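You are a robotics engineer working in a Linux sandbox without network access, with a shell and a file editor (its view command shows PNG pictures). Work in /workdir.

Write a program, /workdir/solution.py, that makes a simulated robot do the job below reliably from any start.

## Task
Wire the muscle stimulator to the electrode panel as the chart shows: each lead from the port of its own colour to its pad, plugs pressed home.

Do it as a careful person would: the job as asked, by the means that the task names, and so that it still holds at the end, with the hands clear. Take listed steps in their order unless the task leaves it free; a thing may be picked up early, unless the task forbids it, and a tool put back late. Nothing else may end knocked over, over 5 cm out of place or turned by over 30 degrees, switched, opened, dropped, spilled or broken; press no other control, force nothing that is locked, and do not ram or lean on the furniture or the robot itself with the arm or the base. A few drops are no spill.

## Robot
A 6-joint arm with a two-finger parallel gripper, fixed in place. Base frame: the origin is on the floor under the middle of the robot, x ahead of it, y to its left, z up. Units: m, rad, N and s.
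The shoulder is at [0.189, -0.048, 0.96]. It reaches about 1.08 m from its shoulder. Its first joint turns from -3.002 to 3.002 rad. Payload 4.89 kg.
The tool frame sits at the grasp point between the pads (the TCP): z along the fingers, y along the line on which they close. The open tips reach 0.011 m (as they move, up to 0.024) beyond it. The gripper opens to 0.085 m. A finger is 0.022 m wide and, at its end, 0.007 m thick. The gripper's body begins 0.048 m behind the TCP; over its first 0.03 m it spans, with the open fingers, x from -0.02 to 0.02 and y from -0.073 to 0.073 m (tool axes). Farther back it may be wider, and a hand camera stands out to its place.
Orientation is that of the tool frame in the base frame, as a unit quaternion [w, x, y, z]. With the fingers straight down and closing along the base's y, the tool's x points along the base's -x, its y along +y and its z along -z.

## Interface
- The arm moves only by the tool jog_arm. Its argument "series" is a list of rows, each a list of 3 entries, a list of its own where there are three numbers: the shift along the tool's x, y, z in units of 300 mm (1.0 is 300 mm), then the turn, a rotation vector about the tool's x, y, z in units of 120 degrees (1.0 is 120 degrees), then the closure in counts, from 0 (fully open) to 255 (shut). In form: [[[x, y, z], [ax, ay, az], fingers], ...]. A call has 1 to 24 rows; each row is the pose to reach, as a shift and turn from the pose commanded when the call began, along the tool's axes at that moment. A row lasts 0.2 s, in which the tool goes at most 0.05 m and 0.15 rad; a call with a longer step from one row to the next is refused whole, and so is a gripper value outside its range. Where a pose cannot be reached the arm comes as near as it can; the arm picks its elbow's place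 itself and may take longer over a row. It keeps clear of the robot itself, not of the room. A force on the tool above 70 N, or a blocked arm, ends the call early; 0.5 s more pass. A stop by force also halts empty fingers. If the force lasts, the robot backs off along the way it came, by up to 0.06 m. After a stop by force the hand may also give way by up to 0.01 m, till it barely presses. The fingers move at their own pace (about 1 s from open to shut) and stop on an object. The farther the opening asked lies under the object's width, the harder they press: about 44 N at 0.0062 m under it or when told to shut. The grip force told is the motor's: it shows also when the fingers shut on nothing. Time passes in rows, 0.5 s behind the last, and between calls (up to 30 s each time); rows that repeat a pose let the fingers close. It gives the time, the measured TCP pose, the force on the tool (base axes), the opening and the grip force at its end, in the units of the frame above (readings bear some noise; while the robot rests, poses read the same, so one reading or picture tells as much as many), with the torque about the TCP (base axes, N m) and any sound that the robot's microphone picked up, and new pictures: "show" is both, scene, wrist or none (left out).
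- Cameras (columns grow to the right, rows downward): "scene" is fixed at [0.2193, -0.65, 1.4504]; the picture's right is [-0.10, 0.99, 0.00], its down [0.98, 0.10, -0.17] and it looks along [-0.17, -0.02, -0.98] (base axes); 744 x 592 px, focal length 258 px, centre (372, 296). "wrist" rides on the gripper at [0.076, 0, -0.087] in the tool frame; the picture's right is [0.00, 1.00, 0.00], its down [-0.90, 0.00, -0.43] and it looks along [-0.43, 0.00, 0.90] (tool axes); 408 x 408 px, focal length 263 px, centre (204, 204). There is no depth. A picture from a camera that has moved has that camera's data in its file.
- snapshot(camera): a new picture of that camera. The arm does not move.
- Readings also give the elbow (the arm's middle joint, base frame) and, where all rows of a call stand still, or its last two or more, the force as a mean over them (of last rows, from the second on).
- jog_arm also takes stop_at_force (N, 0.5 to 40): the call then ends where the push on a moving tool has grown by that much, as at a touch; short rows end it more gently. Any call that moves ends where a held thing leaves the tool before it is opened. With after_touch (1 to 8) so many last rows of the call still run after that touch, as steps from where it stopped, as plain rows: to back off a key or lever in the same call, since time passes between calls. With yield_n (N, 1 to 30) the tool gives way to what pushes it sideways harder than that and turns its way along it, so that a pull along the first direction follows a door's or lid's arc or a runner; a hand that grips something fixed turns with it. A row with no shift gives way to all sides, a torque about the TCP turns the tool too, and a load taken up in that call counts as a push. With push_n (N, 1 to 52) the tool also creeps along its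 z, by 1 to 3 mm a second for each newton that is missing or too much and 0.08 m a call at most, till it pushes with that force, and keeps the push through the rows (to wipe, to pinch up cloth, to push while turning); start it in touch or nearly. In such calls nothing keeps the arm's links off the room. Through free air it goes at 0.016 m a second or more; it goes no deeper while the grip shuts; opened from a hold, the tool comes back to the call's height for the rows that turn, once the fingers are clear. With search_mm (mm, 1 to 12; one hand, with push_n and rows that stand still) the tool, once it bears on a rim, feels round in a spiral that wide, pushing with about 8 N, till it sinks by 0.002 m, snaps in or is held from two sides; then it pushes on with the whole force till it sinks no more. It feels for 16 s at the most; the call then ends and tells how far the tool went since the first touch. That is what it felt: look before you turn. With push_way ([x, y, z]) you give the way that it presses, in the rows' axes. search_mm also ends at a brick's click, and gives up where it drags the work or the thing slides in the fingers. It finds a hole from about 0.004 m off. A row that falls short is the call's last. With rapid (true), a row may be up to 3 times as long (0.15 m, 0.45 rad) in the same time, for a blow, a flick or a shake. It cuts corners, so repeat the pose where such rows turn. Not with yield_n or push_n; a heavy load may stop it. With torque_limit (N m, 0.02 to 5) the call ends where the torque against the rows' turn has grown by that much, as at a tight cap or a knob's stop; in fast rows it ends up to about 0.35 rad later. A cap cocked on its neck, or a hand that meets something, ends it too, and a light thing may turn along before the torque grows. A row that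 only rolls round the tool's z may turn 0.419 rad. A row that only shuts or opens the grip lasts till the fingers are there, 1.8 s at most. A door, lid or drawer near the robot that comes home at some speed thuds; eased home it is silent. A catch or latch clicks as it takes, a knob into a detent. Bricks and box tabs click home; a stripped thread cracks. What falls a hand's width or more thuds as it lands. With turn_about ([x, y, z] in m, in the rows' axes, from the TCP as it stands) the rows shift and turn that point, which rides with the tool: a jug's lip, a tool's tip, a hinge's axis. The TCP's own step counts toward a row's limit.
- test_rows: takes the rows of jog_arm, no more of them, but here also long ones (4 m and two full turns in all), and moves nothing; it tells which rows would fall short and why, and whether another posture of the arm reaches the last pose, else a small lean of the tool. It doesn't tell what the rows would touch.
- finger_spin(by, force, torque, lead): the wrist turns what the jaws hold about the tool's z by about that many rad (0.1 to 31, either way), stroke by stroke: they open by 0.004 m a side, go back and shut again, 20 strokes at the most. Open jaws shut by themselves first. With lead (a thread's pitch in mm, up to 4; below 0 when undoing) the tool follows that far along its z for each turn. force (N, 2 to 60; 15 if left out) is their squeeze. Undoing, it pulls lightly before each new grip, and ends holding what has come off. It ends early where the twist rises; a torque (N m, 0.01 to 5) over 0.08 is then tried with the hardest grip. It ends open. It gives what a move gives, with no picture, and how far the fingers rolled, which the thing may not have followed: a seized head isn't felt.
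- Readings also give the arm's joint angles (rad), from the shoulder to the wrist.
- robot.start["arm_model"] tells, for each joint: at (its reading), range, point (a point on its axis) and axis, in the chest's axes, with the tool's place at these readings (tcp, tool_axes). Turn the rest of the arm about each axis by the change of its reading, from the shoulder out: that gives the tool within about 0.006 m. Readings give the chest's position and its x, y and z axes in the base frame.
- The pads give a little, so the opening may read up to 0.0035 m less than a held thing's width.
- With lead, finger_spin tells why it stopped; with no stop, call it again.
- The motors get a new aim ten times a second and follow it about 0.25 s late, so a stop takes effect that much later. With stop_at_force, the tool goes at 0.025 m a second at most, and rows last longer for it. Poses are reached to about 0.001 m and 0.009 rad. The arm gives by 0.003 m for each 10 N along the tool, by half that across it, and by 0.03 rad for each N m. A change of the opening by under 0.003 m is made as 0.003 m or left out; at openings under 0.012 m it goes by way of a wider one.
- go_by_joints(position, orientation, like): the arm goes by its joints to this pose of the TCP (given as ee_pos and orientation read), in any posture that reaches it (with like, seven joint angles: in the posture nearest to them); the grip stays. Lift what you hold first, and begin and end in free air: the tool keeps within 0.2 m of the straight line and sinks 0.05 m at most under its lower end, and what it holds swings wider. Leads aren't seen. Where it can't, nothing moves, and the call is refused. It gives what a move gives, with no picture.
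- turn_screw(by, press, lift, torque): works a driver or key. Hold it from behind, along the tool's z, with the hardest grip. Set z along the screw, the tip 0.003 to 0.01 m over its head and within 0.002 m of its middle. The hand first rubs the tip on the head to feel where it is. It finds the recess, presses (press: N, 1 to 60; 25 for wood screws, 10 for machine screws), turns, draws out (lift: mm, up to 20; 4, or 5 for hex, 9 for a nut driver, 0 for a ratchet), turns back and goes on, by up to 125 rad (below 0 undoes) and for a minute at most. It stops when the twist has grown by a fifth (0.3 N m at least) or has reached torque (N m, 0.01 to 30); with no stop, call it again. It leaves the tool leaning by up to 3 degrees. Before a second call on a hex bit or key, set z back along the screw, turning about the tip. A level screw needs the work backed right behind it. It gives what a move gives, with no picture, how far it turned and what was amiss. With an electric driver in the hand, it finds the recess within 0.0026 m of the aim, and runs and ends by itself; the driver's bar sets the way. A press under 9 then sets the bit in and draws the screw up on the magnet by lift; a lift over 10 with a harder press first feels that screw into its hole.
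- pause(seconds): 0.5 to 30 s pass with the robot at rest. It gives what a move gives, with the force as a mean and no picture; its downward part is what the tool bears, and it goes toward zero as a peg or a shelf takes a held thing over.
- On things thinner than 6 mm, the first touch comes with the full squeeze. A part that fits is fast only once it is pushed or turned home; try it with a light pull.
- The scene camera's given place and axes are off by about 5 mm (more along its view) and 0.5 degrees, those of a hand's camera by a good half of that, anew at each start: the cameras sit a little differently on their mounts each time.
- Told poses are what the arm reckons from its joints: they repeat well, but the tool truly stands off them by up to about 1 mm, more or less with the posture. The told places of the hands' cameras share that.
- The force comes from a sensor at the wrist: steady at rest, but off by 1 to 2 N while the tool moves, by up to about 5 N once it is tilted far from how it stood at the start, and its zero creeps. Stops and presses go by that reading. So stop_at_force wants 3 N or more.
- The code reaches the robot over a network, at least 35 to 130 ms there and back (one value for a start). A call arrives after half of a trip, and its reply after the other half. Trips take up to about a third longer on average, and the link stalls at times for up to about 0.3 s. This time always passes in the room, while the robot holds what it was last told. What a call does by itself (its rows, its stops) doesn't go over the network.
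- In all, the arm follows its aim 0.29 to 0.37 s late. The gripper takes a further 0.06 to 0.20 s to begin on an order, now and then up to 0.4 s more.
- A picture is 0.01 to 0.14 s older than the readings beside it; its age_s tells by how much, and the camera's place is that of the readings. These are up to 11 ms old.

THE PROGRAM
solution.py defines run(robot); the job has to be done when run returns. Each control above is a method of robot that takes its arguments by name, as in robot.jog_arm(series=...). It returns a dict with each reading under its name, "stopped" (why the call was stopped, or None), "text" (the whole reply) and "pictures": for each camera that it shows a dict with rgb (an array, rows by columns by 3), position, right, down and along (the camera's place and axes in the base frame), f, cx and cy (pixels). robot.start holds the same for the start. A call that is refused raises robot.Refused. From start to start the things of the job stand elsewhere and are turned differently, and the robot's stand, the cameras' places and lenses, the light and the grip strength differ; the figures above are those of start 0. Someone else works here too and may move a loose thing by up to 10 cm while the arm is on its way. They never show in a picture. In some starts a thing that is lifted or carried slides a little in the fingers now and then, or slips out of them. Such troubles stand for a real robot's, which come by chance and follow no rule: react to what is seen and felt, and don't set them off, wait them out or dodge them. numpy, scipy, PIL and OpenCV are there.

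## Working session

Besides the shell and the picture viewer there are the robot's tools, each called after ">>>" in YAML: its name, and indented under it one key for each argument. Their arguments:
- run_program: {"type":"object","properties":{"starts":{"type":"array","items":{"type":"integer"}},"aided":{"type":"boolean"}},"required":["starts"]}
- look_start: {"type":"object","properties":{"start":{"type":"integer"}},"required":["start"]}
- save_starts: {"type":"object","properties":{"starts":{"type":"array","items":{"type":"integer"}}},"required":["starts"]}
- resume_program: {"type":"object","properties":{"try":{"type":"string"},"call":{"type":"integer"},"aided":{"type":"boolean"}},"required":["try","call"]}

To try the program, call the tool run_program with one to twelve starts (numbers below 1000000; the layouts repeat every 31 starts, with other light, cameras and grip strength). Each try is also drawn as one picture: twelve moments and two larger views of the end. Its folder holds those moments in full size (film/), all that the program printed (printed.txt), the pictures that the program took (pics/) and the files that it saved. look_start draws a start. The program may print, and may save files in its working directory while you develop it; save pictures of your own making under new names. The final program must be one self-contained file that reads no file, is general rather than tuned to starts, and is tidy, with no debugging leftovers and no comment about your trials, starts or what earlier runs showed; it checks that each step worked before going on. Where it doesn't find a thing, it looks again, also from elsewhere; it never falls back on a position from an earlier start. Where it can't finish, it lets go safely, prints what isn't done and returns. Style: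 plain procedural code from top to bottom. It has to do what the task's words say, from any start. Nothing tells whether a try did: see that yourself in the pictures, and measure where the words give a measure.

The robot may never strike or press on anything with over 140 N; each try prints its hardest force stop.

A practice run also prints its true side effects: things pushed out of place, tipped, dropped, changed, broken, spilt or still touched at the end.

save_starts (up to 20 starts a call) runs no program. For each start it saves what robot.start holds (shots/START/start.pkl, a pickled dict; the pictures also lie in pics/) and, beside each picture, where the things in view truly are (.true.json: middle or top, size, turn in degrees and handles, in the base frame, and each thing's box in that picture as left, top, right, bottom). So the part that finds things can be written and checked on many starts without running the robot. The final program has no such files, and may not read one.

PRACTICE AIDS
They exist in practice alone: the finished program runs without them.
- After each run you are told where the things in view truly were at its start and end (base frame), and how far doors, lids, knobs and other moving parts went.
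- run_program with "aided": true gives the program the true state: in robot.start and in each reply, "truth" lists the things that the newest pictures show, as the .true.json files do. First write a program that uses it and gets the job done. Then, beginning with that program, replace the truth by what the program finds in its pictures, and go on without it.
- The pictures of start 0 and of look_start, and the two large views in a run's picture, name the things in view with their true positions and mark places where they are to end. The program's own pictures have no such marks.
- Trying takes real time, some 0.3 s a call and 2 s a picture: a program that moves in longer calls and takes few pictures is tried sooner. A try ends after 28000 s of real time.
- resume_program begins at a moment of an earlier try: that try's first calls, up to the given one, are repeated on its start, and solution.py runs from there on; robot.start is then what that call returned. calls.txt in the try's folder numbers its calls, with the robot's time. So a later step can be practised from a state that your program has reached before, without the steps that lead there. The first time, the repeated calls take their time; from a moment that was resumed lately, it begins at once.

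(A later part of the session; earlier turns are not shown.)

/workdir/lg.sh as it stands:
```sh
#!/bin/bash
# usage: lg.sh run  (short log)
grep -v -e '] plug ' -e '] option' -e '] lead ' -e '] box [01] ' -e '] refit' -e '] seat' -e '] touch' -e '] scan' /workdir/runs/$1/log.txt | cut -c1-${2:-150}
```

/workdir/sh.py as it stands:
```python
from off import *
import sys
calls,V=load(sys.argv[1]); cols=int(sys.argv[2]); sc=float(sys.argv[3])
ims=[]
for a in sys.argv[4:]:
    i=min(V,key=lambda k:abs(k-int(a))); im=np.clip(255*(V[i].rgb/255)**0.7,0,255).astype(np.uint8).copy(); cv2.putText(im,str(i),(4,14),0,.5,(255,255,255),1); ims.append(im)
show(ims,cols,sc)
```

>>> run_program:
  starts: [141,146,142,148,121,122,123,124,125,126]
  aided: true

```text
start 141: the program ran to its end; ended at 959 s after 573 calls; force stops 0; side effects: none; picture: runs/038_start141/film.png
truly, at the start (base frame, m): blue lead middle [0.633, -0.366, 0.744]; blue plug middle [0.855, -0.422, 0.747], turned 111.0 degrees; blue plug middle [0.413, -0.337, 0.747], turned 130.0 degrees; yellow lead middle [0.616, -0.367, 0.744]; yellow plug middle [0.846, -0.379, 0.747], turned -91.0 degrees; yellow plug middle [0.386, -0.373, 0.747], turned 112.0 degrees; green lead middle [0.533, -0.392, 0.744]; green plug middle [0.765, -0.388, 0.747], turned -175.0 degrees; green plug middle [0.302, -0.391, 0.747], turned 177.0 degrees; orange lead middle [0.615, -0.377, 0.744]; orange plug middle [0.841, -0.331, 0.747], turned 122.0 degrees; orange plug middle [0.389, -0.428, 0.747], turned -81.0 degrees; red lead middle [0.521, -0.445, 0.743]; red plug middle [0.752, -0.457, 0.747], turned 171.0 degrees; red plug middle [0.289, -0.432, 0.747], turned -169.0 degrees; green mailer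 left outer wall middle [0.095, -0.441, 0.741], turned to -0.0 degrees (shut 90.0, open 0.0)
truly, at the end (base frame, m): blue lead middle [0.486, -0.577, 0.804]; blue plug middle [0.638, -0.604, 0.799], turned -92.0 degrees; blue plug middle [0.321, -0.564, 0.786], turned 89.0 degrees; yellow lead middle [0.565, -0.684, 0.837]; yellow plug middle [0.682, -0.61, 0.799], turned -93.0 degrees; yellow plug middle [0.487, -0.619, 0.786], turned 52.0 degrees; green lead middle [0.602, -0.633, 0.852]; green plug middle [0.769, -0.619, 0.799], turned -93.0 degrees; green plug middle [0.484, -0.557, 0.787], turned -1.0 degrees; orange lead middle [0.574, -0.583, 0.806]; orange plug middle [0.594, -0.6, 0.799], turned -104.0 degrees; orange plug middle [0.402, -0.517, 0.753], turned 68.0 degrees; red lead middle [0.555, -0.644, 0.852]; red plug middle [0.726, -0.614, 0.799], turned -93.0 degrees; red plug middle [0.404, -0.592, 0.786], turned 87.0 degrees; muscle stimulator middle [0.681, -0.617, 0.762], turned 174.0 degrees
truly, parts that move: green mailer left outer wall turns from 90 (shut) to 0 (open) degrees: -0 at the start, -0 to -0 on the way, -0 at the end; green mailer left lid wing turns from 90 (shut) to 0 (open) degrees: 0 at the start, 0 to 0 on the way, 0 at the end
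not done: the lead from port 5 to pad B is not plugged in

start 146: the program ran to its end; ended at 664 s after 413 calls; force stops 0; side effects: none; picture: runs/038_start146/film.png
truly, at the start (base frame, m): blue lead middle [0.602, -0.268, 0.743]; blue plug middle [0.834, -0.269, 0.747], turned -158.0 degrees; blue plug middle [0.37, -0.267, 0.747], turned 158.0 degrees; yellow lead middle [0.527, -0.323, 0.743]; yellow plug middle [0.758, -0.314, 0.747], turned 9.0 degrees; yellow plug middle [0.295, -0.335, 0.747], turned 33.0 degrees; green lead middle [0.624, -0.34, 0.743]; green plug middle [0.855, -0.353, 0.747], turned -175.0 degrees; green plug middle [0.393, -0.335, 0.747], turned -84.0 degrees; orange lead middle [0.687, -0.355, 0.744]; orange plug middle [0.912, -0.299, 0.747], turned 146.0 degrees; orange plug middle [0.461, -0.4, 0.747], turned -140.0 degrees; red lead middle [0.595, -0.423, 0.743]; red plug middle [0.826, -0.417, 0.747], turned 174.0 degrees; red plug middle [0.363, -0.43, 0.747], turned 166.0 degrees; back electrode panel middle [0.463, -0.542, 0.756], turned 179.0 degrees
truly, at the end (base frame, m): blue lead middle [0.53, -0.543, 0.854]; blue plug middle [0.696, -0.496, 0.799], turned -90.0 degrees; blue plug middle [0.376, -0.51, 0.786], turned 89.0 degrees; yellow lead middle [0.614, -0.546, 0.815]; yellow plug middle [0.74, -0.499, 0.799], turned -90.0 degrees; yellow plug middle [0.539, -0.575, 0.786], turned 12.0 degrees; green lead middle [0.672, -0.504, 0.82]; green plug middle [0.828, -0.505, 0.799], turned -90.0 degrees; green plug middle [0.541, -0.513, 0.786], turned 91.0 degrees; orange lead middle [0.54, -0.575, 0.818]; orange plug middle [0.652, -0.493, 0.799], turned -90.0 degrees; orange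 plug middle [0.375, -0.571, 0.786], turned -179.0 degrees; red lead middle [0.616, -0.561, 0.848]; red plug middle [0.784, -0.502, 0.799], turned -89.0 degrees; red plug middle [0.458, -0.542, 0.786], turned 1.0 degrees; muscle stimulator middle [0.739, -0.507, 0.762], turned 176.0 degrees
truly, parts that move: green mailer left inner wall turns from 90 (shut) to 0 (open) degrees: 0 at the start, 0 to 0 on the way, 0 at the end

start 142: the program ran to its end; ended at 781 s after 475 calls; force stops 0; side effects: none; picture: runs/038_start142/film.png
truly, at the start (base frame, m): blue lead middle [0.626, -0.325, 0.744]; blue plug middle [0.855, -0.362, 0.747], turned 160.0 degrees; blue plug middle [0.397, -0.294, 0.747], turned -163.0 degrees; yellow lead middle [0.621, -0.424, 0.743]; yellow plug middle [0.851, -0.402, 0.747], turned 105.0 degrees; yellow plug middle [0.39, -0.447, 0.747], turned 38.0 degrees; green lead middle [0.54, -0.335, 0.743]; green plug middle [0.77, -0.336, 0.747], turned -180.0 degrees; green plug middle [0.31, -0.317, 0.747], turned 164.0 degrees; orange lead middle [0.612, -0.316, 0.744]; orange plug middle [0.836, -0.32, 0.747], turned 166.0 degrees; orange plug middle [0.385, -0.341, 0.747], turned -155.0 degrees; red lead middle [0.543, -0.419, 0.743]; red plug middle [0.771, -0.437, 0.747], turned 165.0 degrees; red plug middle [0.312, -0.429, 0.747], turned 138.0 degrees
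truly, at the end (base frame, m): blue lead middle [0.505, -0.534, 0.826]; blue plug middle [0.338, -0.522, 0.786], turned 88.0 degrees; blue plug middle [0.644, -0.512, 0.799], turned 92.0 degrees; yellow lead middle [0.579, -0.54, 0.817]; yellow plug middle [0.688, -0.512, 0.799], turned -88.0 degrees; yellow plug middle [0.501, -0.588, 0.787], turned 93.0 degrees; green lead middle [0.627, -0.513, 0.822]; green plug middle [0.776, -0.511, 0.799], turned -88.0 degrees; green plug middle [0.502, -0.526, 0.786], turned 91.0 degrees; orange lead middle [0.469, -0.527, 0.801]; orange plug middle [0.6, -0.512, 0.799], turned -87.0 degrees; orange plug middle [0.337, -0.584, 0.786], turned 93.0 degrees; red lead middle [0.576, -0.582, 0.842]; red plug middle [0.732, -0.511, 0.799], turned -88.0 degrees; red plug middle [0.42, -0.555, 0.786], turned 92.0 degrees; muscle stimulator middle [0.688, -0.52, 0.762], turned -180.0 degrees
truly, parts that move: green mailer left inner wall turns from 90 (shut) to 0 (open) degrees: 0 at the start, 0 to 0 on the way, 0 at the end

start 148: the program ran to its end; ended at 662 s after 417 calls; force stops 0; side effects: none; picture: runs/038_start148/film.png
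truly, at the start (base frame, m): blue lead middle [0.57, -0.294, 0.743]; blue plug middle [0.802, -0.287, 0.747], turned -156.0 degrees; blue plug middle [0.339, -0.3, 0.747], turned 160.0 degrees; yellow lead middle [0.663, -0.269, 0.743]; yellow plug middle [0.895, -0.271, 0.747], turned 160.0 degrees; yellow plug middle [0.432, -0.267, 0.747], turned 178.0 degrees; green lead middle [0.719, -0.333, 0.743]; green plug middle [0.949, -0.309, 0.747], turned -30.0 degrees; green plug middle [0.488, -0.338, 0.747], turned 10.0 degrees; orange lead middle [0.617, -0.378, 0.743]; orange plug middle [0.848, -0.393, 0.747], turned 156.0 degrees; orange plug middle [0.386, -0.362, 0.747], turned 174.0 degrees; red lead middle [0.67, -0.422, 0.743]; red plug middle [0.901, -0.432, 0.747], turned 169.0 degrees; red plug middle [0.438, -0.412, 0.747], turned 161.0 degrees; green mailer left inner wall middle [0.264, -0.391, 0.741], turned to 0.0 degrees (shut 90.0, open 0.0)
truly, at the end (base frame, m): blue lead middle [0.579, -0.547, 0.854]; blue plug middle [0.749, -0.499, 0.799], turned -86.0 degrees; blue plug middle [0.429, -0.526, 0.786], turned 5.0 degrees; yellow lead middle [0.671, -0.546, 0.812]; yellow plug middle [0.793, -0.503, 0.799], turned -86.0 degrees; yellow plug middle [0.6, -0.565, 0.786], turned 16.0 degrees; green lead middle [0.725, -0.504, 0.821]; green plug middle [0.881, -0.51, 0.799], turned -87.0 degrees; green plug middle [0.591, -0.503, 0.786], turned 92.0 degrees; orange lead middle [0.581, -0.599, 0.833]; orange plug middle [0.705, -0.497, 0.799], turned -87.0 degrees; orange plug middle [0.438, -0.588, 0.786], turned 95.0 degrees; red lead middle [0.674, -0.569, 0.85]; red plug middle [0.837, -0.506, 0.799], turned -86.0 degrees; red plug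 middle [0.515, -0.546, 0.786], turned 93.0 degrees; back electrode panel middle [0.52, -0.545, 0.756], turned -172.0 degrees
truly, parts that move: green mailer left inner wall turns from 90 (shut) to 0 (open) degrees: 0 at the start, 0 to 0 on the way, 0 at the end

start 121: the program ran to its end; ended at 784 s after 461 calls; force stops 0; side effects: none; picture: runs/038_start121/film.png
truly, at the start (base frame, m): blue lead middle [0.679, -0.308, 0.743]; blue plug middle [0.911, -0.319, 0.747], turned -91.0 degrees; blue plug middle [0.448, -0.297, 0.747], turned 98.0 degrees; yellow lead middle [0.598, -0.317, 0.744]; yellow plug middle [0.83, -0.303, 0.747], turned -168.0 degrees; yellow plug middle [0.367, -0.324, 0.747], turned 122.0 degrees; green lead middle [0.6, -0.355, 0.743]; green plug middle [0.832, -0.355, 0.747], turned -154.0 degrees; green plug middle [0.368, -0.355, 0.747], turned 169.0 degrees; orange lead middle [0.526, -0.441, 0.744]; orange plug middle [0.753, -0.401, 0.747], turned 140.0 degrees; orange plug middle [0.299, -0.449, 0.747], turned -125.0 degrees; red lead middle [0.64, -0.432, 0.743]; red plug middle [0.871, -0.432, 0.747], turned -119.0 degrees; red plug middle [0.41, -0.418, 0.747], turned -97.0 degrees; back electrode panel middle [0.463, -0.561, 0.756], turned -173.0 degrees
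truly, at the end (base frame, m): blue lead middle [0.531, -0.56, 0.851]; blue plug middle [0.687, -0.496, 0.799], turned -84.0 degrees; blue plug middle [0.373, -0.54, 0.786], turned 96.0 degrees; yellow lead middle [0.61, -0.528, 0.814]; yellow plug middle [0.731, -0.497, 0.799], turned -85.0 degrees; yellow plug middle [0.543, -0.583, 0.786], turned 107.0 degrees; green lead middle [0.666, -0.496, 0.82]; green plug middle [0.819, -0.499, 0.799], turned -84.0 degrees; green plug middle [0.535, -0.521, 0.786], turned 96.0 degrees; orange lead middle [0.522, -0.603, 0.847]; orange plug middle [0.643, -0.495, 0.799], turned -84.0 degrees; orange plug middle [0.38, -0.602, 0.786], turned 95.0 degrees; red lead middle [0.618, -0.575, 0.842]; red plug middle [0.775, -0.498, 0.799], turned -84.0 degrees; red plug middle [0.458, -0.562, 0.786], turned 84.0 degrees; muscle stimulator middle [0.731, -0.505, 0.762], turned 179.0 degrees
truly, parts that move: green mailer left inner wall turns from 90 (shut) to 0 (open) degrees: 0 at the start, 0 to 0 on the way, 0 at the end

start 122: the program ran to its end; ended at 679 s after 419 calls; force stops 0; side effects: none; picture: runs/038_start122/film.png
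truly, at the start (base frame, m): blue lead middle [0.616, -0.324, 0.743]; blue plug middle [0.848, -0.327, 0.747], turned -159.0 degrees; blue plug middle [0.384, -0.319, 0.747], turned 158.0 degrees; yellow lead middle [0.565, -0.367, 0.743]; yellow plug middle [0.797, -0.374, 0.747], turned 158.0 degrees; yellow plug middle [0.333, -0.359, 0.747], turned 176.0 degrees; green lead middle [0.667, -0.395, 0.743]; green plug middle [0.898, -0.377, 0.747], turned -146.0 degrees; green plug middle [0.436, -0.413, 0.747], turned 172.0 degrees; orange lead middle [0.692, -0.433, 0.743]; orange plug middle [0.923, -0.42, 0.747], turned 163.0 degrees; orange plug middle [0.461, -0.445, 0.747], turned -179.0 degrees; red lead middle [0.652, -0.482, 0.743]; red plug middle [0.882, -0.458, 0.747], turned 178.0 degrees; red plug middle [0.421, -0.507, 0.747], turned 170.0 degrees; green mailer left inner wall middle [0.214, -0.441, 0.741], turned to 0.0 degrees (shut 90.0, open 0.0)
truly, at the end (base frame, m): blue lead middle [0.543, -0.603, 0.86]; blue plug middle [0.706, -0.553, 0.799], turned -86.0 degrees; blue plug middle [0.393, -0.569, 0.786], turned 94.0 degrees; yellow lead middle [0.625, -0.6, 0.809]; yellow plug middle [0.75, -0.549, 0.799], turned -86.0 degrees; yellow plug middle [0.552, -0.641, 0.786], turned 105.0 degrees; green lead middle [0.684, -0.553, 0.82]; green plug middle [0.837, -0.539, 0.799], turned -86.0 degrees; green plug middle [0.556, -0.579, 0.786], turned 95.0 degrees; orange lead middle [0.548, -0.643, 0.849]; orange plug middle [0.663, -0.558, 0.799], turned -86.0 degrees; orange plug middle [0.389, -0.631, 0.786], turned -175.0 degrees; red lead middle [0.633, -0.614, 0.856]; red plug middle [0.793, -0.544, 0.799], turned -86.0 degrees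; red plug middle [0.473, -0.605, 0.786], turned 96.0 degrees; back electrode panel middle [0.478, -0.605, 0.756], turned 176.0 degrees
truly, parts that move: green mailer left inner wall turns from 90 (shut) to 0 (open) degrees: 0 at the start, 0 to 0 on the way, 0 at the end

start 123: the program ran to its end; ended at 706 s after 415 calls; force stops 0; side effects: none; picture: runs/038_start123/film.png
truly, at the start (base frame, m): blue lead middle [0.729, -0.335, 0.743]; blue plug middle [0.957, -0.317, 0.747], turned -144.0 degrees; blue plug middle [0.504, -0.379, 0.747], turned 125.0 degrees; yellow lead middle [0.63, -0.333, 0.744]; yellow plug middle [0.845, -0.414, 0.747], turned -158.0 degrees; yellow plug middle [0.403, -0.301, 0.747], turned 80.0 degrees; green lead middle [0.635, -0.353, 0.743]; green plug middle [0.866, -0.361, 0.747], turned 166.0 degrees; green plug middle [0.404, -0.343, 0.747], turned 166.0 degrees; orange lead middle [0.648, -0.395, 0.743]; orange plug middle [0.88, -0.394, 0.747], turned 72.0 degrees; orange plug middle [0.416, -0.394, 0.747], turned 50.0 degrees; red lead middle [0.655, -0.437, 0.743]; red plug middle [0.887, -0.44, 0.747], turned 171.0 degrees; red plug middle [0.423, -0.434, 0.747], turned 163.0 degrees; back electrode panel middle [0.512, -0.538, 0.756], turned 171.0 degrees
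truly, at the end (base frame, m): blue lead middle [0.586, -0.544, 0.856]; blue plug middle [0.75, -0.511, 0.799], turned -94.0 degrees; blue plug middle [0.431, -0.494, 0.786], turned 87.0 degrees; yellow lead middle [0.662, -0.54, 0.804]; yellow plug middle [0.794, -0.516, 0.799], turned -93.0 degrees; yellow plug middle [0.583, -0.581, 0.786], turned 86.0 degrees; green lead middle [0.726, -0.519, 0.821]; green plug middle [0.881, -0.525, 0.799], turned -95.0 degrees; green plug middle [0.592, -0.519, 0.786], turned 85.0 degrees; orange lead middle [0.565, -0.584, 0.853]; orange plug middle [0.707, -0.506, 0.799], turned -95.0 degrees; orange plug middle [0.421, -0.556, 0.786], turned 87.0 degrees; red lead middle [0.665, -0.565, 0.851]; red plug middle [0.838, -0.52, 0.799], turned -94.0 degrees; red plug middle [0.507, -0.537, 0.786], turned -4.0 degrees; back electrode panel middle [0.512, -0.538, 0.756], turned 171.0 degrees
truly, parts that move: green mailer left inner wall turns from 90 (shut) to 0 (open) degrees: 0 at the start, 0 to 0 on the way, 0 at the end

start 124: the program ran to its end; ended at 639 s after 400 calls; force stops 0; side effects: none; picture: runs/038_start124/film.png
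truly, at the start (base frame, m): blue lead middle [0.328, -0.389, 0.743]; blue plug middle [0.359, -0.169, 0.747], turned -127.0 degrees; blue plug middle [0.275, -0.608, 0.747], turned -154.0 degrees; yellow lead middle [0.349, -0.573, 0.743]; yellow plug middle [0.282, -0.351, 0.747], turned -90.0 degrees; yellow plug middle [0.403, -0.798, 0.747], turned -19.0 degrees; green lead middle [0.318, -0.471, 0.745]; green plug middle [0.31, -0.241, 0.747], turned -51.0 degrees; green plug middle [0.341, -0.701, 0.747], turned -57.0 degrees; orange lead middle [0.394, -0.477, 0.743]; orange plug middle [0.393, -0.245, 0.747], turned -108.0 degrees; orange plug middle [0.395, -0.708, 0.747], turned -93.0 degrees; red lead middle [0.435, -0.485, 0.743]; red plug middle [0.435, -0.253, 0.747], turned -98.0 degrees; red plug middle [0.435, -0.717, 0.747], turned -106.0 degrees; muscle stimulator middle [0.539, -0.353, 0.762], turned -84.0 degrees
truly, at the end (base frame, m): blue lead middle [0.558, -0.568, 0.852]; blue plug middle [0.535, -0.398, 0.799], turned 0.0 degrees; blue plug middle [0.502, -0.722, 0.786], turned -179.0 degrees; yellow lead middle [0.541, -0.475, 0.816]; yellow plug middle [0.531, -0.354, 0.799], turned 13.0 degrees; yellow plug middle [0.58, -0.565, 0.786], turned -146.0 degrees; green lead middle [0.542, -0.426, 0.824]; green plug middle [0.522, -0.266, 0.799], turned 0.0 degrees; green plug middle [0.518, -0.558, 0.787], turned -180.0 degrees; orange lead middle [0.604, -0.586, 0.857]; orange plug middle [0.54, -0.441, 0.799], turned 0.0 degrees; orange plug middle [0.564, -0.728, 0.786], turned -179.0 degrees; red lead middle [0.557, -0.481, 0.824]; red plug middle [0.526, -0.31, 0.799], turned 0.0 degrees; red plug middle [0.541, -0.643,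 0.786], turned -180.0 degrees; muscle stimulator middle [0.539, -0.353, 0.762], turned -84.0 degrees

start 125: the program ran to its end; ended at 678 s after 413 calls; force stops 0; side effects: none; picture: runs/038_start125/film.png
truly, at the start (base frame, m): blue lead middle [0.641, -0.274, 0.743]; blue plug middle [0.872, -0.274, 0.747], turned -158.0 degrees; blue plug middle [0.409, -0.273, 0.747], turned 159.0 degrees; yellow lead middle [0.634, -0.308, 0.743]; yellow plug middle [0.866, -0.308, 0.747], turned 160.0 degrees; yellow plug middle [0.402, -0.307, 0.747], turned 178.0 degrees; green lead middle [0.522, -0.371, 0.743]; green plug middle [0.754, -0.362, 0.747], turned -148.0 degrees; green plug middle [0.291, -0.38, 0.747], turned 170.0 degrees; orange lead middle [0.685, -0.385, 0.743]; orange plug middle [0.917, -0.374, 0.747], turned 163.0 degrees; orange plug middle [0.454, -0.396, 0.747], turned -179.0 degrees; red lead middle [0.59, -0.429, 0.743]; red plug middle [0.822, -0.427, 0.747], turned 173.0 degrees; red plug middle [0.358, -0.432, 0.747], turned 164.0 degrees
truly, at the end (base frame, m): blue lead middle [0.528, -0.546, 0.856]; blue plug middle [0.696, -0.516, 0.799], turned -92.0 degrees; blue plug middle [0.378, -0.495, 0.786], turned 89.0 degrees; yellow lead middle [0.635, -0.608, 0.853]; yellow plug middle [0.74, -0.521, 0.799], turned -92.0 degrees; yellow plug middle [0.544, -0.553, 0.787], turned 99.0 degrees; green lead middle [0.671, -0.519, 0.827]; green plug middle [0.827, -0.53, 0.799], turned -91.0 degrees; green plug middle [0.542, -0.49, 0.786], turned 90.0 degrees; orange lead middle [0.539, -0.584, 0.822]; orange plug middle [0.652, -0.512, 0.799], turned -91.0 degrees; orange plug middle [0.38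, -0.557, 0.786], turned 178.0 degrees; red lead middle [0.615, -0.567, 0.853]; red plug middle [0.784, -0.525, 0.799], turned -92.0 degrees; red plug middle [0.461, -0.524, 0.786], turned 75.0 degrees; muscle stimulator middle [0.739, -0.529, 0.762], turned 174.0 degrees

start 126: the program ran to its end; ended at 646 s after 397 calls; force stops 0; side effects: none; picture: runs/038_start126/film.png
truly, at the start (base frame, m): blue lead middle [0.266, -0.501, 0.743]; blue plug middle [0.262, -0.269, 0.747], turned -67.0 degrees; blue plug middle [0.269, -0.732, 0.747], turned -111.0 degrees; yellow lead middle [0.322, -0.483, 0.743]; yellow plug middle [0.325, -0.251, 0.747], turned -111.0 degrees; yellow plug middle [0.318, -0.714, 0.747], turned -93.0 degrees; green lead middle [0.428, -0.441, 0.744]; green plug middle [0.446, -0.21, 0.747], turned 163.0 degrees; green plug middle [0.405, -0.672, 0.747], turned -26.0 degrees; orange lead middle [0.425, -0.565, 0.743]; orange plug middle [0.445, -0.335, 0.747], turned -86.0 degrees; orange plug middle [0.394, -0.794, 0.747], turned -101.0 degrees; red lead middle [0.416, -0.496, 0.743]; red plug middle [0.397, -0.265, 0.747], turned -178.0 degrees; red plug middle [0.436, -0.726, 0.747], turned -17.0 degrees
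truly, at the end (base frame, m): blue lead middle [0.572, -0.601, 0.839]; blue plug middle [0.552, -0.417, 0.799], turned 2.0 degrees; blue plug middle [0.52, -0.745, 0.787], turned -178.0 degrees; yellow lead middle [0.629, -0.482, 0.83]; yellow plug middle [0.55, -0.372, 0.799], turned 2.0 degrees; yellow plug middle [0.561, -0.574, 0.786], turned -178.0 degrees; green lead middle [0.576, -0.444, 0.846]; green plug middle [0.547, -0.284, 0.799], turned 3.0 degrees; green plug middle [0.5, -0.581, 0.786], turned -179.0 degrees; orange lead middle [0.538, -0.602, 0.815]; orange plug middle [0.554, -0.46, 0.799], turned 2.0 degrees; orange plug middle [0.581, -0.736, 0.786], turned 148.0 degrees; red lead middle [0.59, -0.496, 0.844]; red plug middle [0.549, -0.328, 0.799], turned 2.0 degrees; red plug middle [0.54, -0.659, 0.786], turned 171.0 degrees; muscle stimulator middle [0.558, -0.372, 0.762], turned -88.0 degrees
truly, parts that move: green mailer left inner wall turns from 90 (shut) to 0 (open) degrees: 0 at the start, 0 to 0 on the way, 0 at the end
```

```bash
cd /workdir; python3 res.py 038 | cut -c1-600; ./lg.sh 038_start141 190 | grep -v "means\|check" | awk -F'[][]' '$2>230' | head -120
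```

```text
038_start121 [461] real time 759 cpu 63 | grip ['34.9'] | run-ups [] | extra probes 0 | home -0.1..0.7
     141:shift 270:shift 292:shift
038_start122 [419] real time 646 cpu 55 | grip ['40.1'] | run-ups ['0.01'] | extra probes 0 | home -0.2..0.4
     249:shift [414] check (0, 2) 0.006 0.22 False
038_start123 [415] real time 639 cpu 53 | grip ['21.6'] | run-ups ['0.015', '0.035'] | extra probes 0 | home -0.4..0.3
     247:shift [410] check (0, 2) 0.0055 0.21 False
038_start124 [400] real time 690 cpu 50 | grip ['26.8'] | run-ups ['0.03', '0.02', '0.02'] | extra probes 1 | home -0.3..0.3
     227:FLATTENED
038_start125 [413] real time 638 cpu 54 | grip ['35.6'] | run-ups [] | extra probes 0 | home -0.1..0.7
     [408] check (0, 3) 0.0065 0.26 False
038_start126 [397] real time 654 cpu 55 | grip ['32.0'] | run-ups [] | extra probes 0 | home 0.1..1.0
038_start141 [573] real time 936 cpu 82 | grip ['41.6'] | run-ups ['0.09'] | extra probes 0 | home -0.1..0.6
     72:shift 378:shift 394:shift 410:shift 426:shift 442:shift 458:shift 474:shift 491:shift 507:shift 523:shift 539:shift 555:shift 570:NO CHOICE [573] PRINT not done: the lead from port 5 to pad B is not plugged in 573:FILLED 9
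038_start142 [475] real time 812 cpu 68 | grip ['37.7'] | run-ups ['0.025', '0.06'] | extra probes 2 | home 0.1..0.5
     71:shift 281:shift 303:shift 375:FLATTENED [470] check (0, 0) 0.005 0.18 False [470] check (0, 2) 0.007 0.29 False [472] check (1, 1) -0.002 0.29 False
038_start146 [413] real time 661 cpu 54 | grip ['30.1'] | run-ups ['0.01'] | extra probes 0 | home 0.1..0.4
     139:shift
038_start148 [417] real time 640 cpu 57 | grip ['31.9'] | run-ups ['0.015'] | extra probes 0 | home 0.3..0.5
     252:shift
[233] CHOICE 3 (1, 4) (0.785, (0.021), 0.0, 0.0022, (0.6))
[244] gap 0.0136 42.3 [1.5, 1.2, -1.8]
[245] approach 0.2 turn 0.0 run-up 0.0 2
[247] hover [-0.0002 -0.0003  0.    ] slide 0.0005 0.15 [-0.0037  0.      0.0248]
[250] probe 0 0 0.0062 [0.5, -0.1, 10.4]
[251] pushed 0.0008 True [0.5, 0.7, 19.7] 0.0136
[257] collar 0.0077 [-3.0, -1.8, 3.9]
[258] loaded 0.0004 [-1.6, 2.7, 31.4] 0.0077
[259] home 0.0006 [-3.4, -1.2, 4.4] 0.0077
[270] CHOICE 2 (0, 2) (0.785, (0.027), 0.0, 0.0022, (0.0))
[281] gap 0.0136 42.2 [-2.6, -0.9, 1.0]
[282] approach 4.6 turn 0.0 run-up 0.0 2
[285] hover [ 0.0002 -0.0005  0.    ] slide 0.0025 0.13 [-0.0023  0.      0.0253]
[288] probe 0 0 0.0055 [-1.0, -1.4, 12.2]
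[289] pushed 0.0006 True [-4.2, -0.9, 23.0] 0.0136
[295] collar 0.0077 [-3.4, -1.2, 2.0]
[296] loaded 0.0002 [-4.7, 2.5, 30.6] 0.0077
[297] home 0.0006 [-1.9, 0.3, 5.7] 0.0077
[304] CHOICE 2 (1, 0) (0.7, (0.027), 0.0, 0.0022, (0.8))
[315] gap 0.0136 41.7 [0.3, 0.4, -0.3]
[316] approach 40.9 turn -0.6 run-up 0.09 2
[318] hover [-0.0001 -0.0005  0.    ] slide 0.001 0.13 [-0.003   0.      0.0256]
[320] swept [ 0.      0.0003  0.0006 -0.0063  0.0031] [-1.2, 0.9, 1.4] None
[322] probe 0 0 0.0061 [-1.4, 3.0, 12.7]
[323] pushed 0.0012 True [0.8, 2.5, 20.1] 0.0136
[329] collar 0.0077 [-2.1, 0.9, 1.9]
[330] loaded -0.0002 [-5.2, 5.8, 30.2] 0.0077
[331] home 0.0 [-2.2, 1.2, 7.1] 0.0077
[342] CHOICE 4 (0, 4) (0.785, (0.027), 0.0, 0.0022, (0.0))
[345] travel 5.8 3
[353] gap 0.0136 42.0 [-1.6, -0.3, 0.1]
[354] approach 9.9 turn -0.2 run-up 0.0 2
[357] hover [-0.0003 -0.0004  0.    ] slide 0.0015 0.17 [-0.0035  0.      0.0239]
[360] probe 0 0 0.0064 [-3.1, 2.6, 12.6]
[361] pushed 0.0015 True [-3.6, 3.8, 21.7] 0.0136
[367] collar 0.0077 [-3.1, -0.4, 2.7]
[368] loaded 0.0001 [-9.9, 4.1, 31.6] 0.0077
[369] home 0.0003 [-4.2, -0.4, 5.7] 0.0077
[376] CHOICE 4 (1, 1) None
[378] TILT [ 0.4259 -0.5129  0.7522] -0.32 (([ 0.4267, -0.5129,  0.7541]), (-0.53), (-0.23), (0.16))
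[378] shift 4 plan_slide namespace(price=(11.495425209310884), pose=([ 0.4307, -0.506 ,  0.7851, 13.6085,  0.    ]))
[385] dragged [-0.0016  0.0067 -0.0001  0.0034  0.0072] [-0.7, -0.5, 1.8] None
[386] dragged [-0.003   0.014  -0.0036  0.0034  0.0072] [-1.3, -0.3, 0.8] None
[392] CHOICE 4 (1, 1) None
[394] TILT [ 0.4217 -0.5153  0.7522] -0.32 (([ 0.4222, -0.515 ,  0.7539]), (-0.52), (-0.25), (0.14))
[394] shift 4 plan_slide namespace(price=(11.758170334851892), pose=([ 0.4252, -0.5076,  0.7849, 13.7455,  0.    ]))
[401] dragged [-0.0007  0.0062  0.0001  0.0002 -0.0028] [-1.5, -0.7, 4.3] None
[402] dragged [-0.0026  0.013  -0.0021  0.0002  0.    ] [-1.5, 0.2, 1.7] None
[408] CHOICE 4 (1, 1) None
[410] TILT [ 0.4175 -0.5145  0.7527] -0.32 (([ 0.4182, -0.5144,  0.7539]), (-0.52), (-0.23), (0.15))
[410] shift 4 plan_slide namespace(price=(11.494026558370141), pose=([ 0.4215, -0.5071,  0.7849, 13.7101,  0.    ]))
[417] dragged [-0.0018  0.0066 -0.001   0.0012 -0.0017] [-2.1, -0.8, 3.6] None
[418] dragged [-0.0033  0.0137 -0.0025  0.0012 -0.0006] [-1.4, -0.1, 1.6] None
[424] CHOICE 4 (1, 1) None
[426] TILT [ 0.4148 -0.5142  0.7516] -0.27 (([ 0.4154, -0.5139,  0.7537]), (-0.5), (-0.23), (0.16))
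[426] shift 4 plan_slide namespace(price=(11.47335690739894), pose=([ 0.4188, -0.5066,  0.7847, 13.6958,  0.    ]))
[433] dragged [-0.002   0.006  -0.0012 -0.0034 -0.0051] [-1.7, -0.7, 2.6] None
[434] dragged [-0.0036  0.0131 -0.0028 -0.0034 -0.0034] [-1.0, -0.9, 1.8] None
[440] CHOICE 4 (1, 1) None
[442] TILT [ 0.4151 -0.5118  0.7536] -0.33 (([ 0.4152, -0.5115,  0.7536]), (-0.5), (-0.25), (0.16))
[442] shift 4 plan_slide namespace(price=(11.413771481528128), pose=([ 0.4188, -0.5044,  0.7846, 13.664 ,  0.    ]))
[449] dragged [-0.0018  0.0065 -0.0018 -0.0065  0.001 ] [-1.7, -0.9, 2.6] None
[450] dragged [-0.0034  0.0133 -0.0044 -0.0065  0.0038] [-1.2, -0.4, 1.1] None
[456] CHOICE 4 (1, 1) None
[458] TILT [ 0.4139 -0.5147  0.7512] -0.2 (([ 0.4143, -0.5142,  0.7535]), (-0.49), (-0.21), (0.17))
[458] shift 4 plan_slide namespace(price=(11.48055640744798), pose=([ 0.4175, -0.5068,  0.7845, 13.7178,  0.    ]))
[465] dragged [-0.0009  0.0068 -0.0003  0.0062 -0.0017] [-0.5, -0.4, 3.4] None
[466] dragged [-0.0031  0.0133 -0.0032  0.0062  0.0011] [-1.2, 0.2, 1.7] None
[472] CHOICE 4 (1, 1) None
[474] TILT [ 0.4107 -0.5154  0.7497] -0.02 (([ 0.4112, -0.515 ,  0.7535]), (-0.49), (-0.2), (0.17))
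[474] shift 4 plan_slide namespace(price=(11.503991544717675), pose=([ 0.4142, -0.5076,  0.7845, 13.7537,  0.    ]))
[481] dragged [ 0.0012  0.0069  0.0003 -0.0008 -0.0017] [-2.0, 0.0, 4.7] None
[482] dragged [ 0.0015  0.0137 -0.0015 -0.0008  0.    ] [-1.1, -0.7, 1.8] None
[483] dragged [ 0.0019  0.0204 -0.0048 -0.0008  0.    ] [-1.0, -0.5, 2.1] None
[489] CHOICE 4 (1, 1) None
[491] TILT [ 0.4087 -0.5156  0.7526] -0.27 (([ 0.4096, -0.5154,  0.7535]), (-0.49), (-0.22), (0.17))
[491] shift 4 plan_slide namespace(price=(11.85673544803146), pose=([ 0.4129, -0.5081,  0.7845, 13.7084,  0.    ]))
[498] dragged [-0.0016  0.0059  0.0005  0.004  -0.0055] [-1.8, -0.5, 2.5] None
[499] dragged [-0.0034  0.0131 -0.0021  0.004  -0.0055] [-1.3, -0.6, 1.6] None
[505] CHOICE 4 (1, 1) None
[507] TILT [ 0.4041 -0.5165  0.7513] -0.01 (([ 0.405 , -0.5163,  0.7534]), (-0.48), (-0.2), (0.17))
[507] shift 4 plan_slide namespace(price=(12.042051350600651), pose=([ 0.4079, -0.5089,  0.7844, 13.7566,  0.    ]))
[514] dragged [ 0.0003  0.0067 -0.0003  0.0008  0.    ] [-1.7, -0.8, 3.2] None
[515] dragged [ 0.001   0.0137 -0.0027  0.0008  0.0011] [-1.4, -0.5, 1.6] None
[521] CHOICE 4 (1, 1) None
[523] TILT [ 0.4035 -0.5168  0.7516] -0.26 (([ 0.404 , -0.5164,  0.7534]), (-0.48), (-0.22), (0.17))
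[523] shift 4 plan_slide namespace(price=(12.452490908838506), pose=([ 0.4073, -0.5091,  0.7844, 13.7154,  0.    ]))
[530] dragged [ 0.0017  0.0069  0.0006  0.0043 -0.0011] [-1.5, 0.3, 3.6] None
[531] dragged [ 0.0017  0.0141 -0.0016  0.0043 -0.0011] [-1.3, -0.7, 1.5] None
[537] CHOICE 4 (1, 1) None
[539] TILT [ 0.4034 -0.5166  0.7527] -0.3 (([ 0.404 , -0.5164,  0.7534]), (-0.48), (-0.2), (0.17))
[539] shift 4 plan_slide namespace(price=(12.725798532078722), pose=([ 0.4076, -0.5092,  0.7844, 13.6719,  0.    ]))
[546] dragged [-0.0023  0.007  -0.0005 -0.     -0.0038] [-1.4, -0.9, 2.4] None
[547] dragged [-0.0035  0.0141 -0.0026 -0.     -0.0038] [-1.1, -0.9, 2.6] None
[553] CHOICE 4 (1, 1) None
[555] TILT [ 0.4017 -0.5174  0.751 ] -0.1 (([ 0.4025, -0.5172,  0.7535]), (-0.49), (-0.19), (0.17))
[555] shift 4 plan_slide namespace(price=(12.61257111515036), pose=([ 0.4054, -0.5098,  0.7845, 13.7659,  0.    ]))
[562] dragged [ 0.0005  0.0066 -0.0008  0.0058 -0.0067] [-2.3, -0.8, 4.6] None
[563] dragged [ 0.0008  0.0136 -0.0019  0.0042 -0.0056] [-1.3, -0.5, 2.0] None
[564] dragged [ 0.0012  0.0199 -0.0039  0.0042 -0.0056] [-1.2, 0.0, 1.6] None
[570] NO CHOICE
[573] PRINT not done: the lead from port 5 to pad B is not plugged in
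[573] FILLED 9
[573] real time 936 cpu 82
```

```bash
cd /workdir && python3 sh.py 038_start141 3 1 336 373 375 378 382 555; grep "means" runs/038_start141/log.txt | sed -n 5,14p
```

```text
[72] means 4 plan_body_lift None
[72] means 4 plan_pin_lift None
[72] means 4 plan_draw 0.1
[72] means 4 plan_slide 10.6
[378] means 4 plan_body_lift None
[378] means 4 plan_pin_lift None
[378] means 4 plan_draw None
[378] means 4 plan_slide 11.5
[394] means 4 plan_body_lift None
[394] means 4 plan_pin_lift None
```

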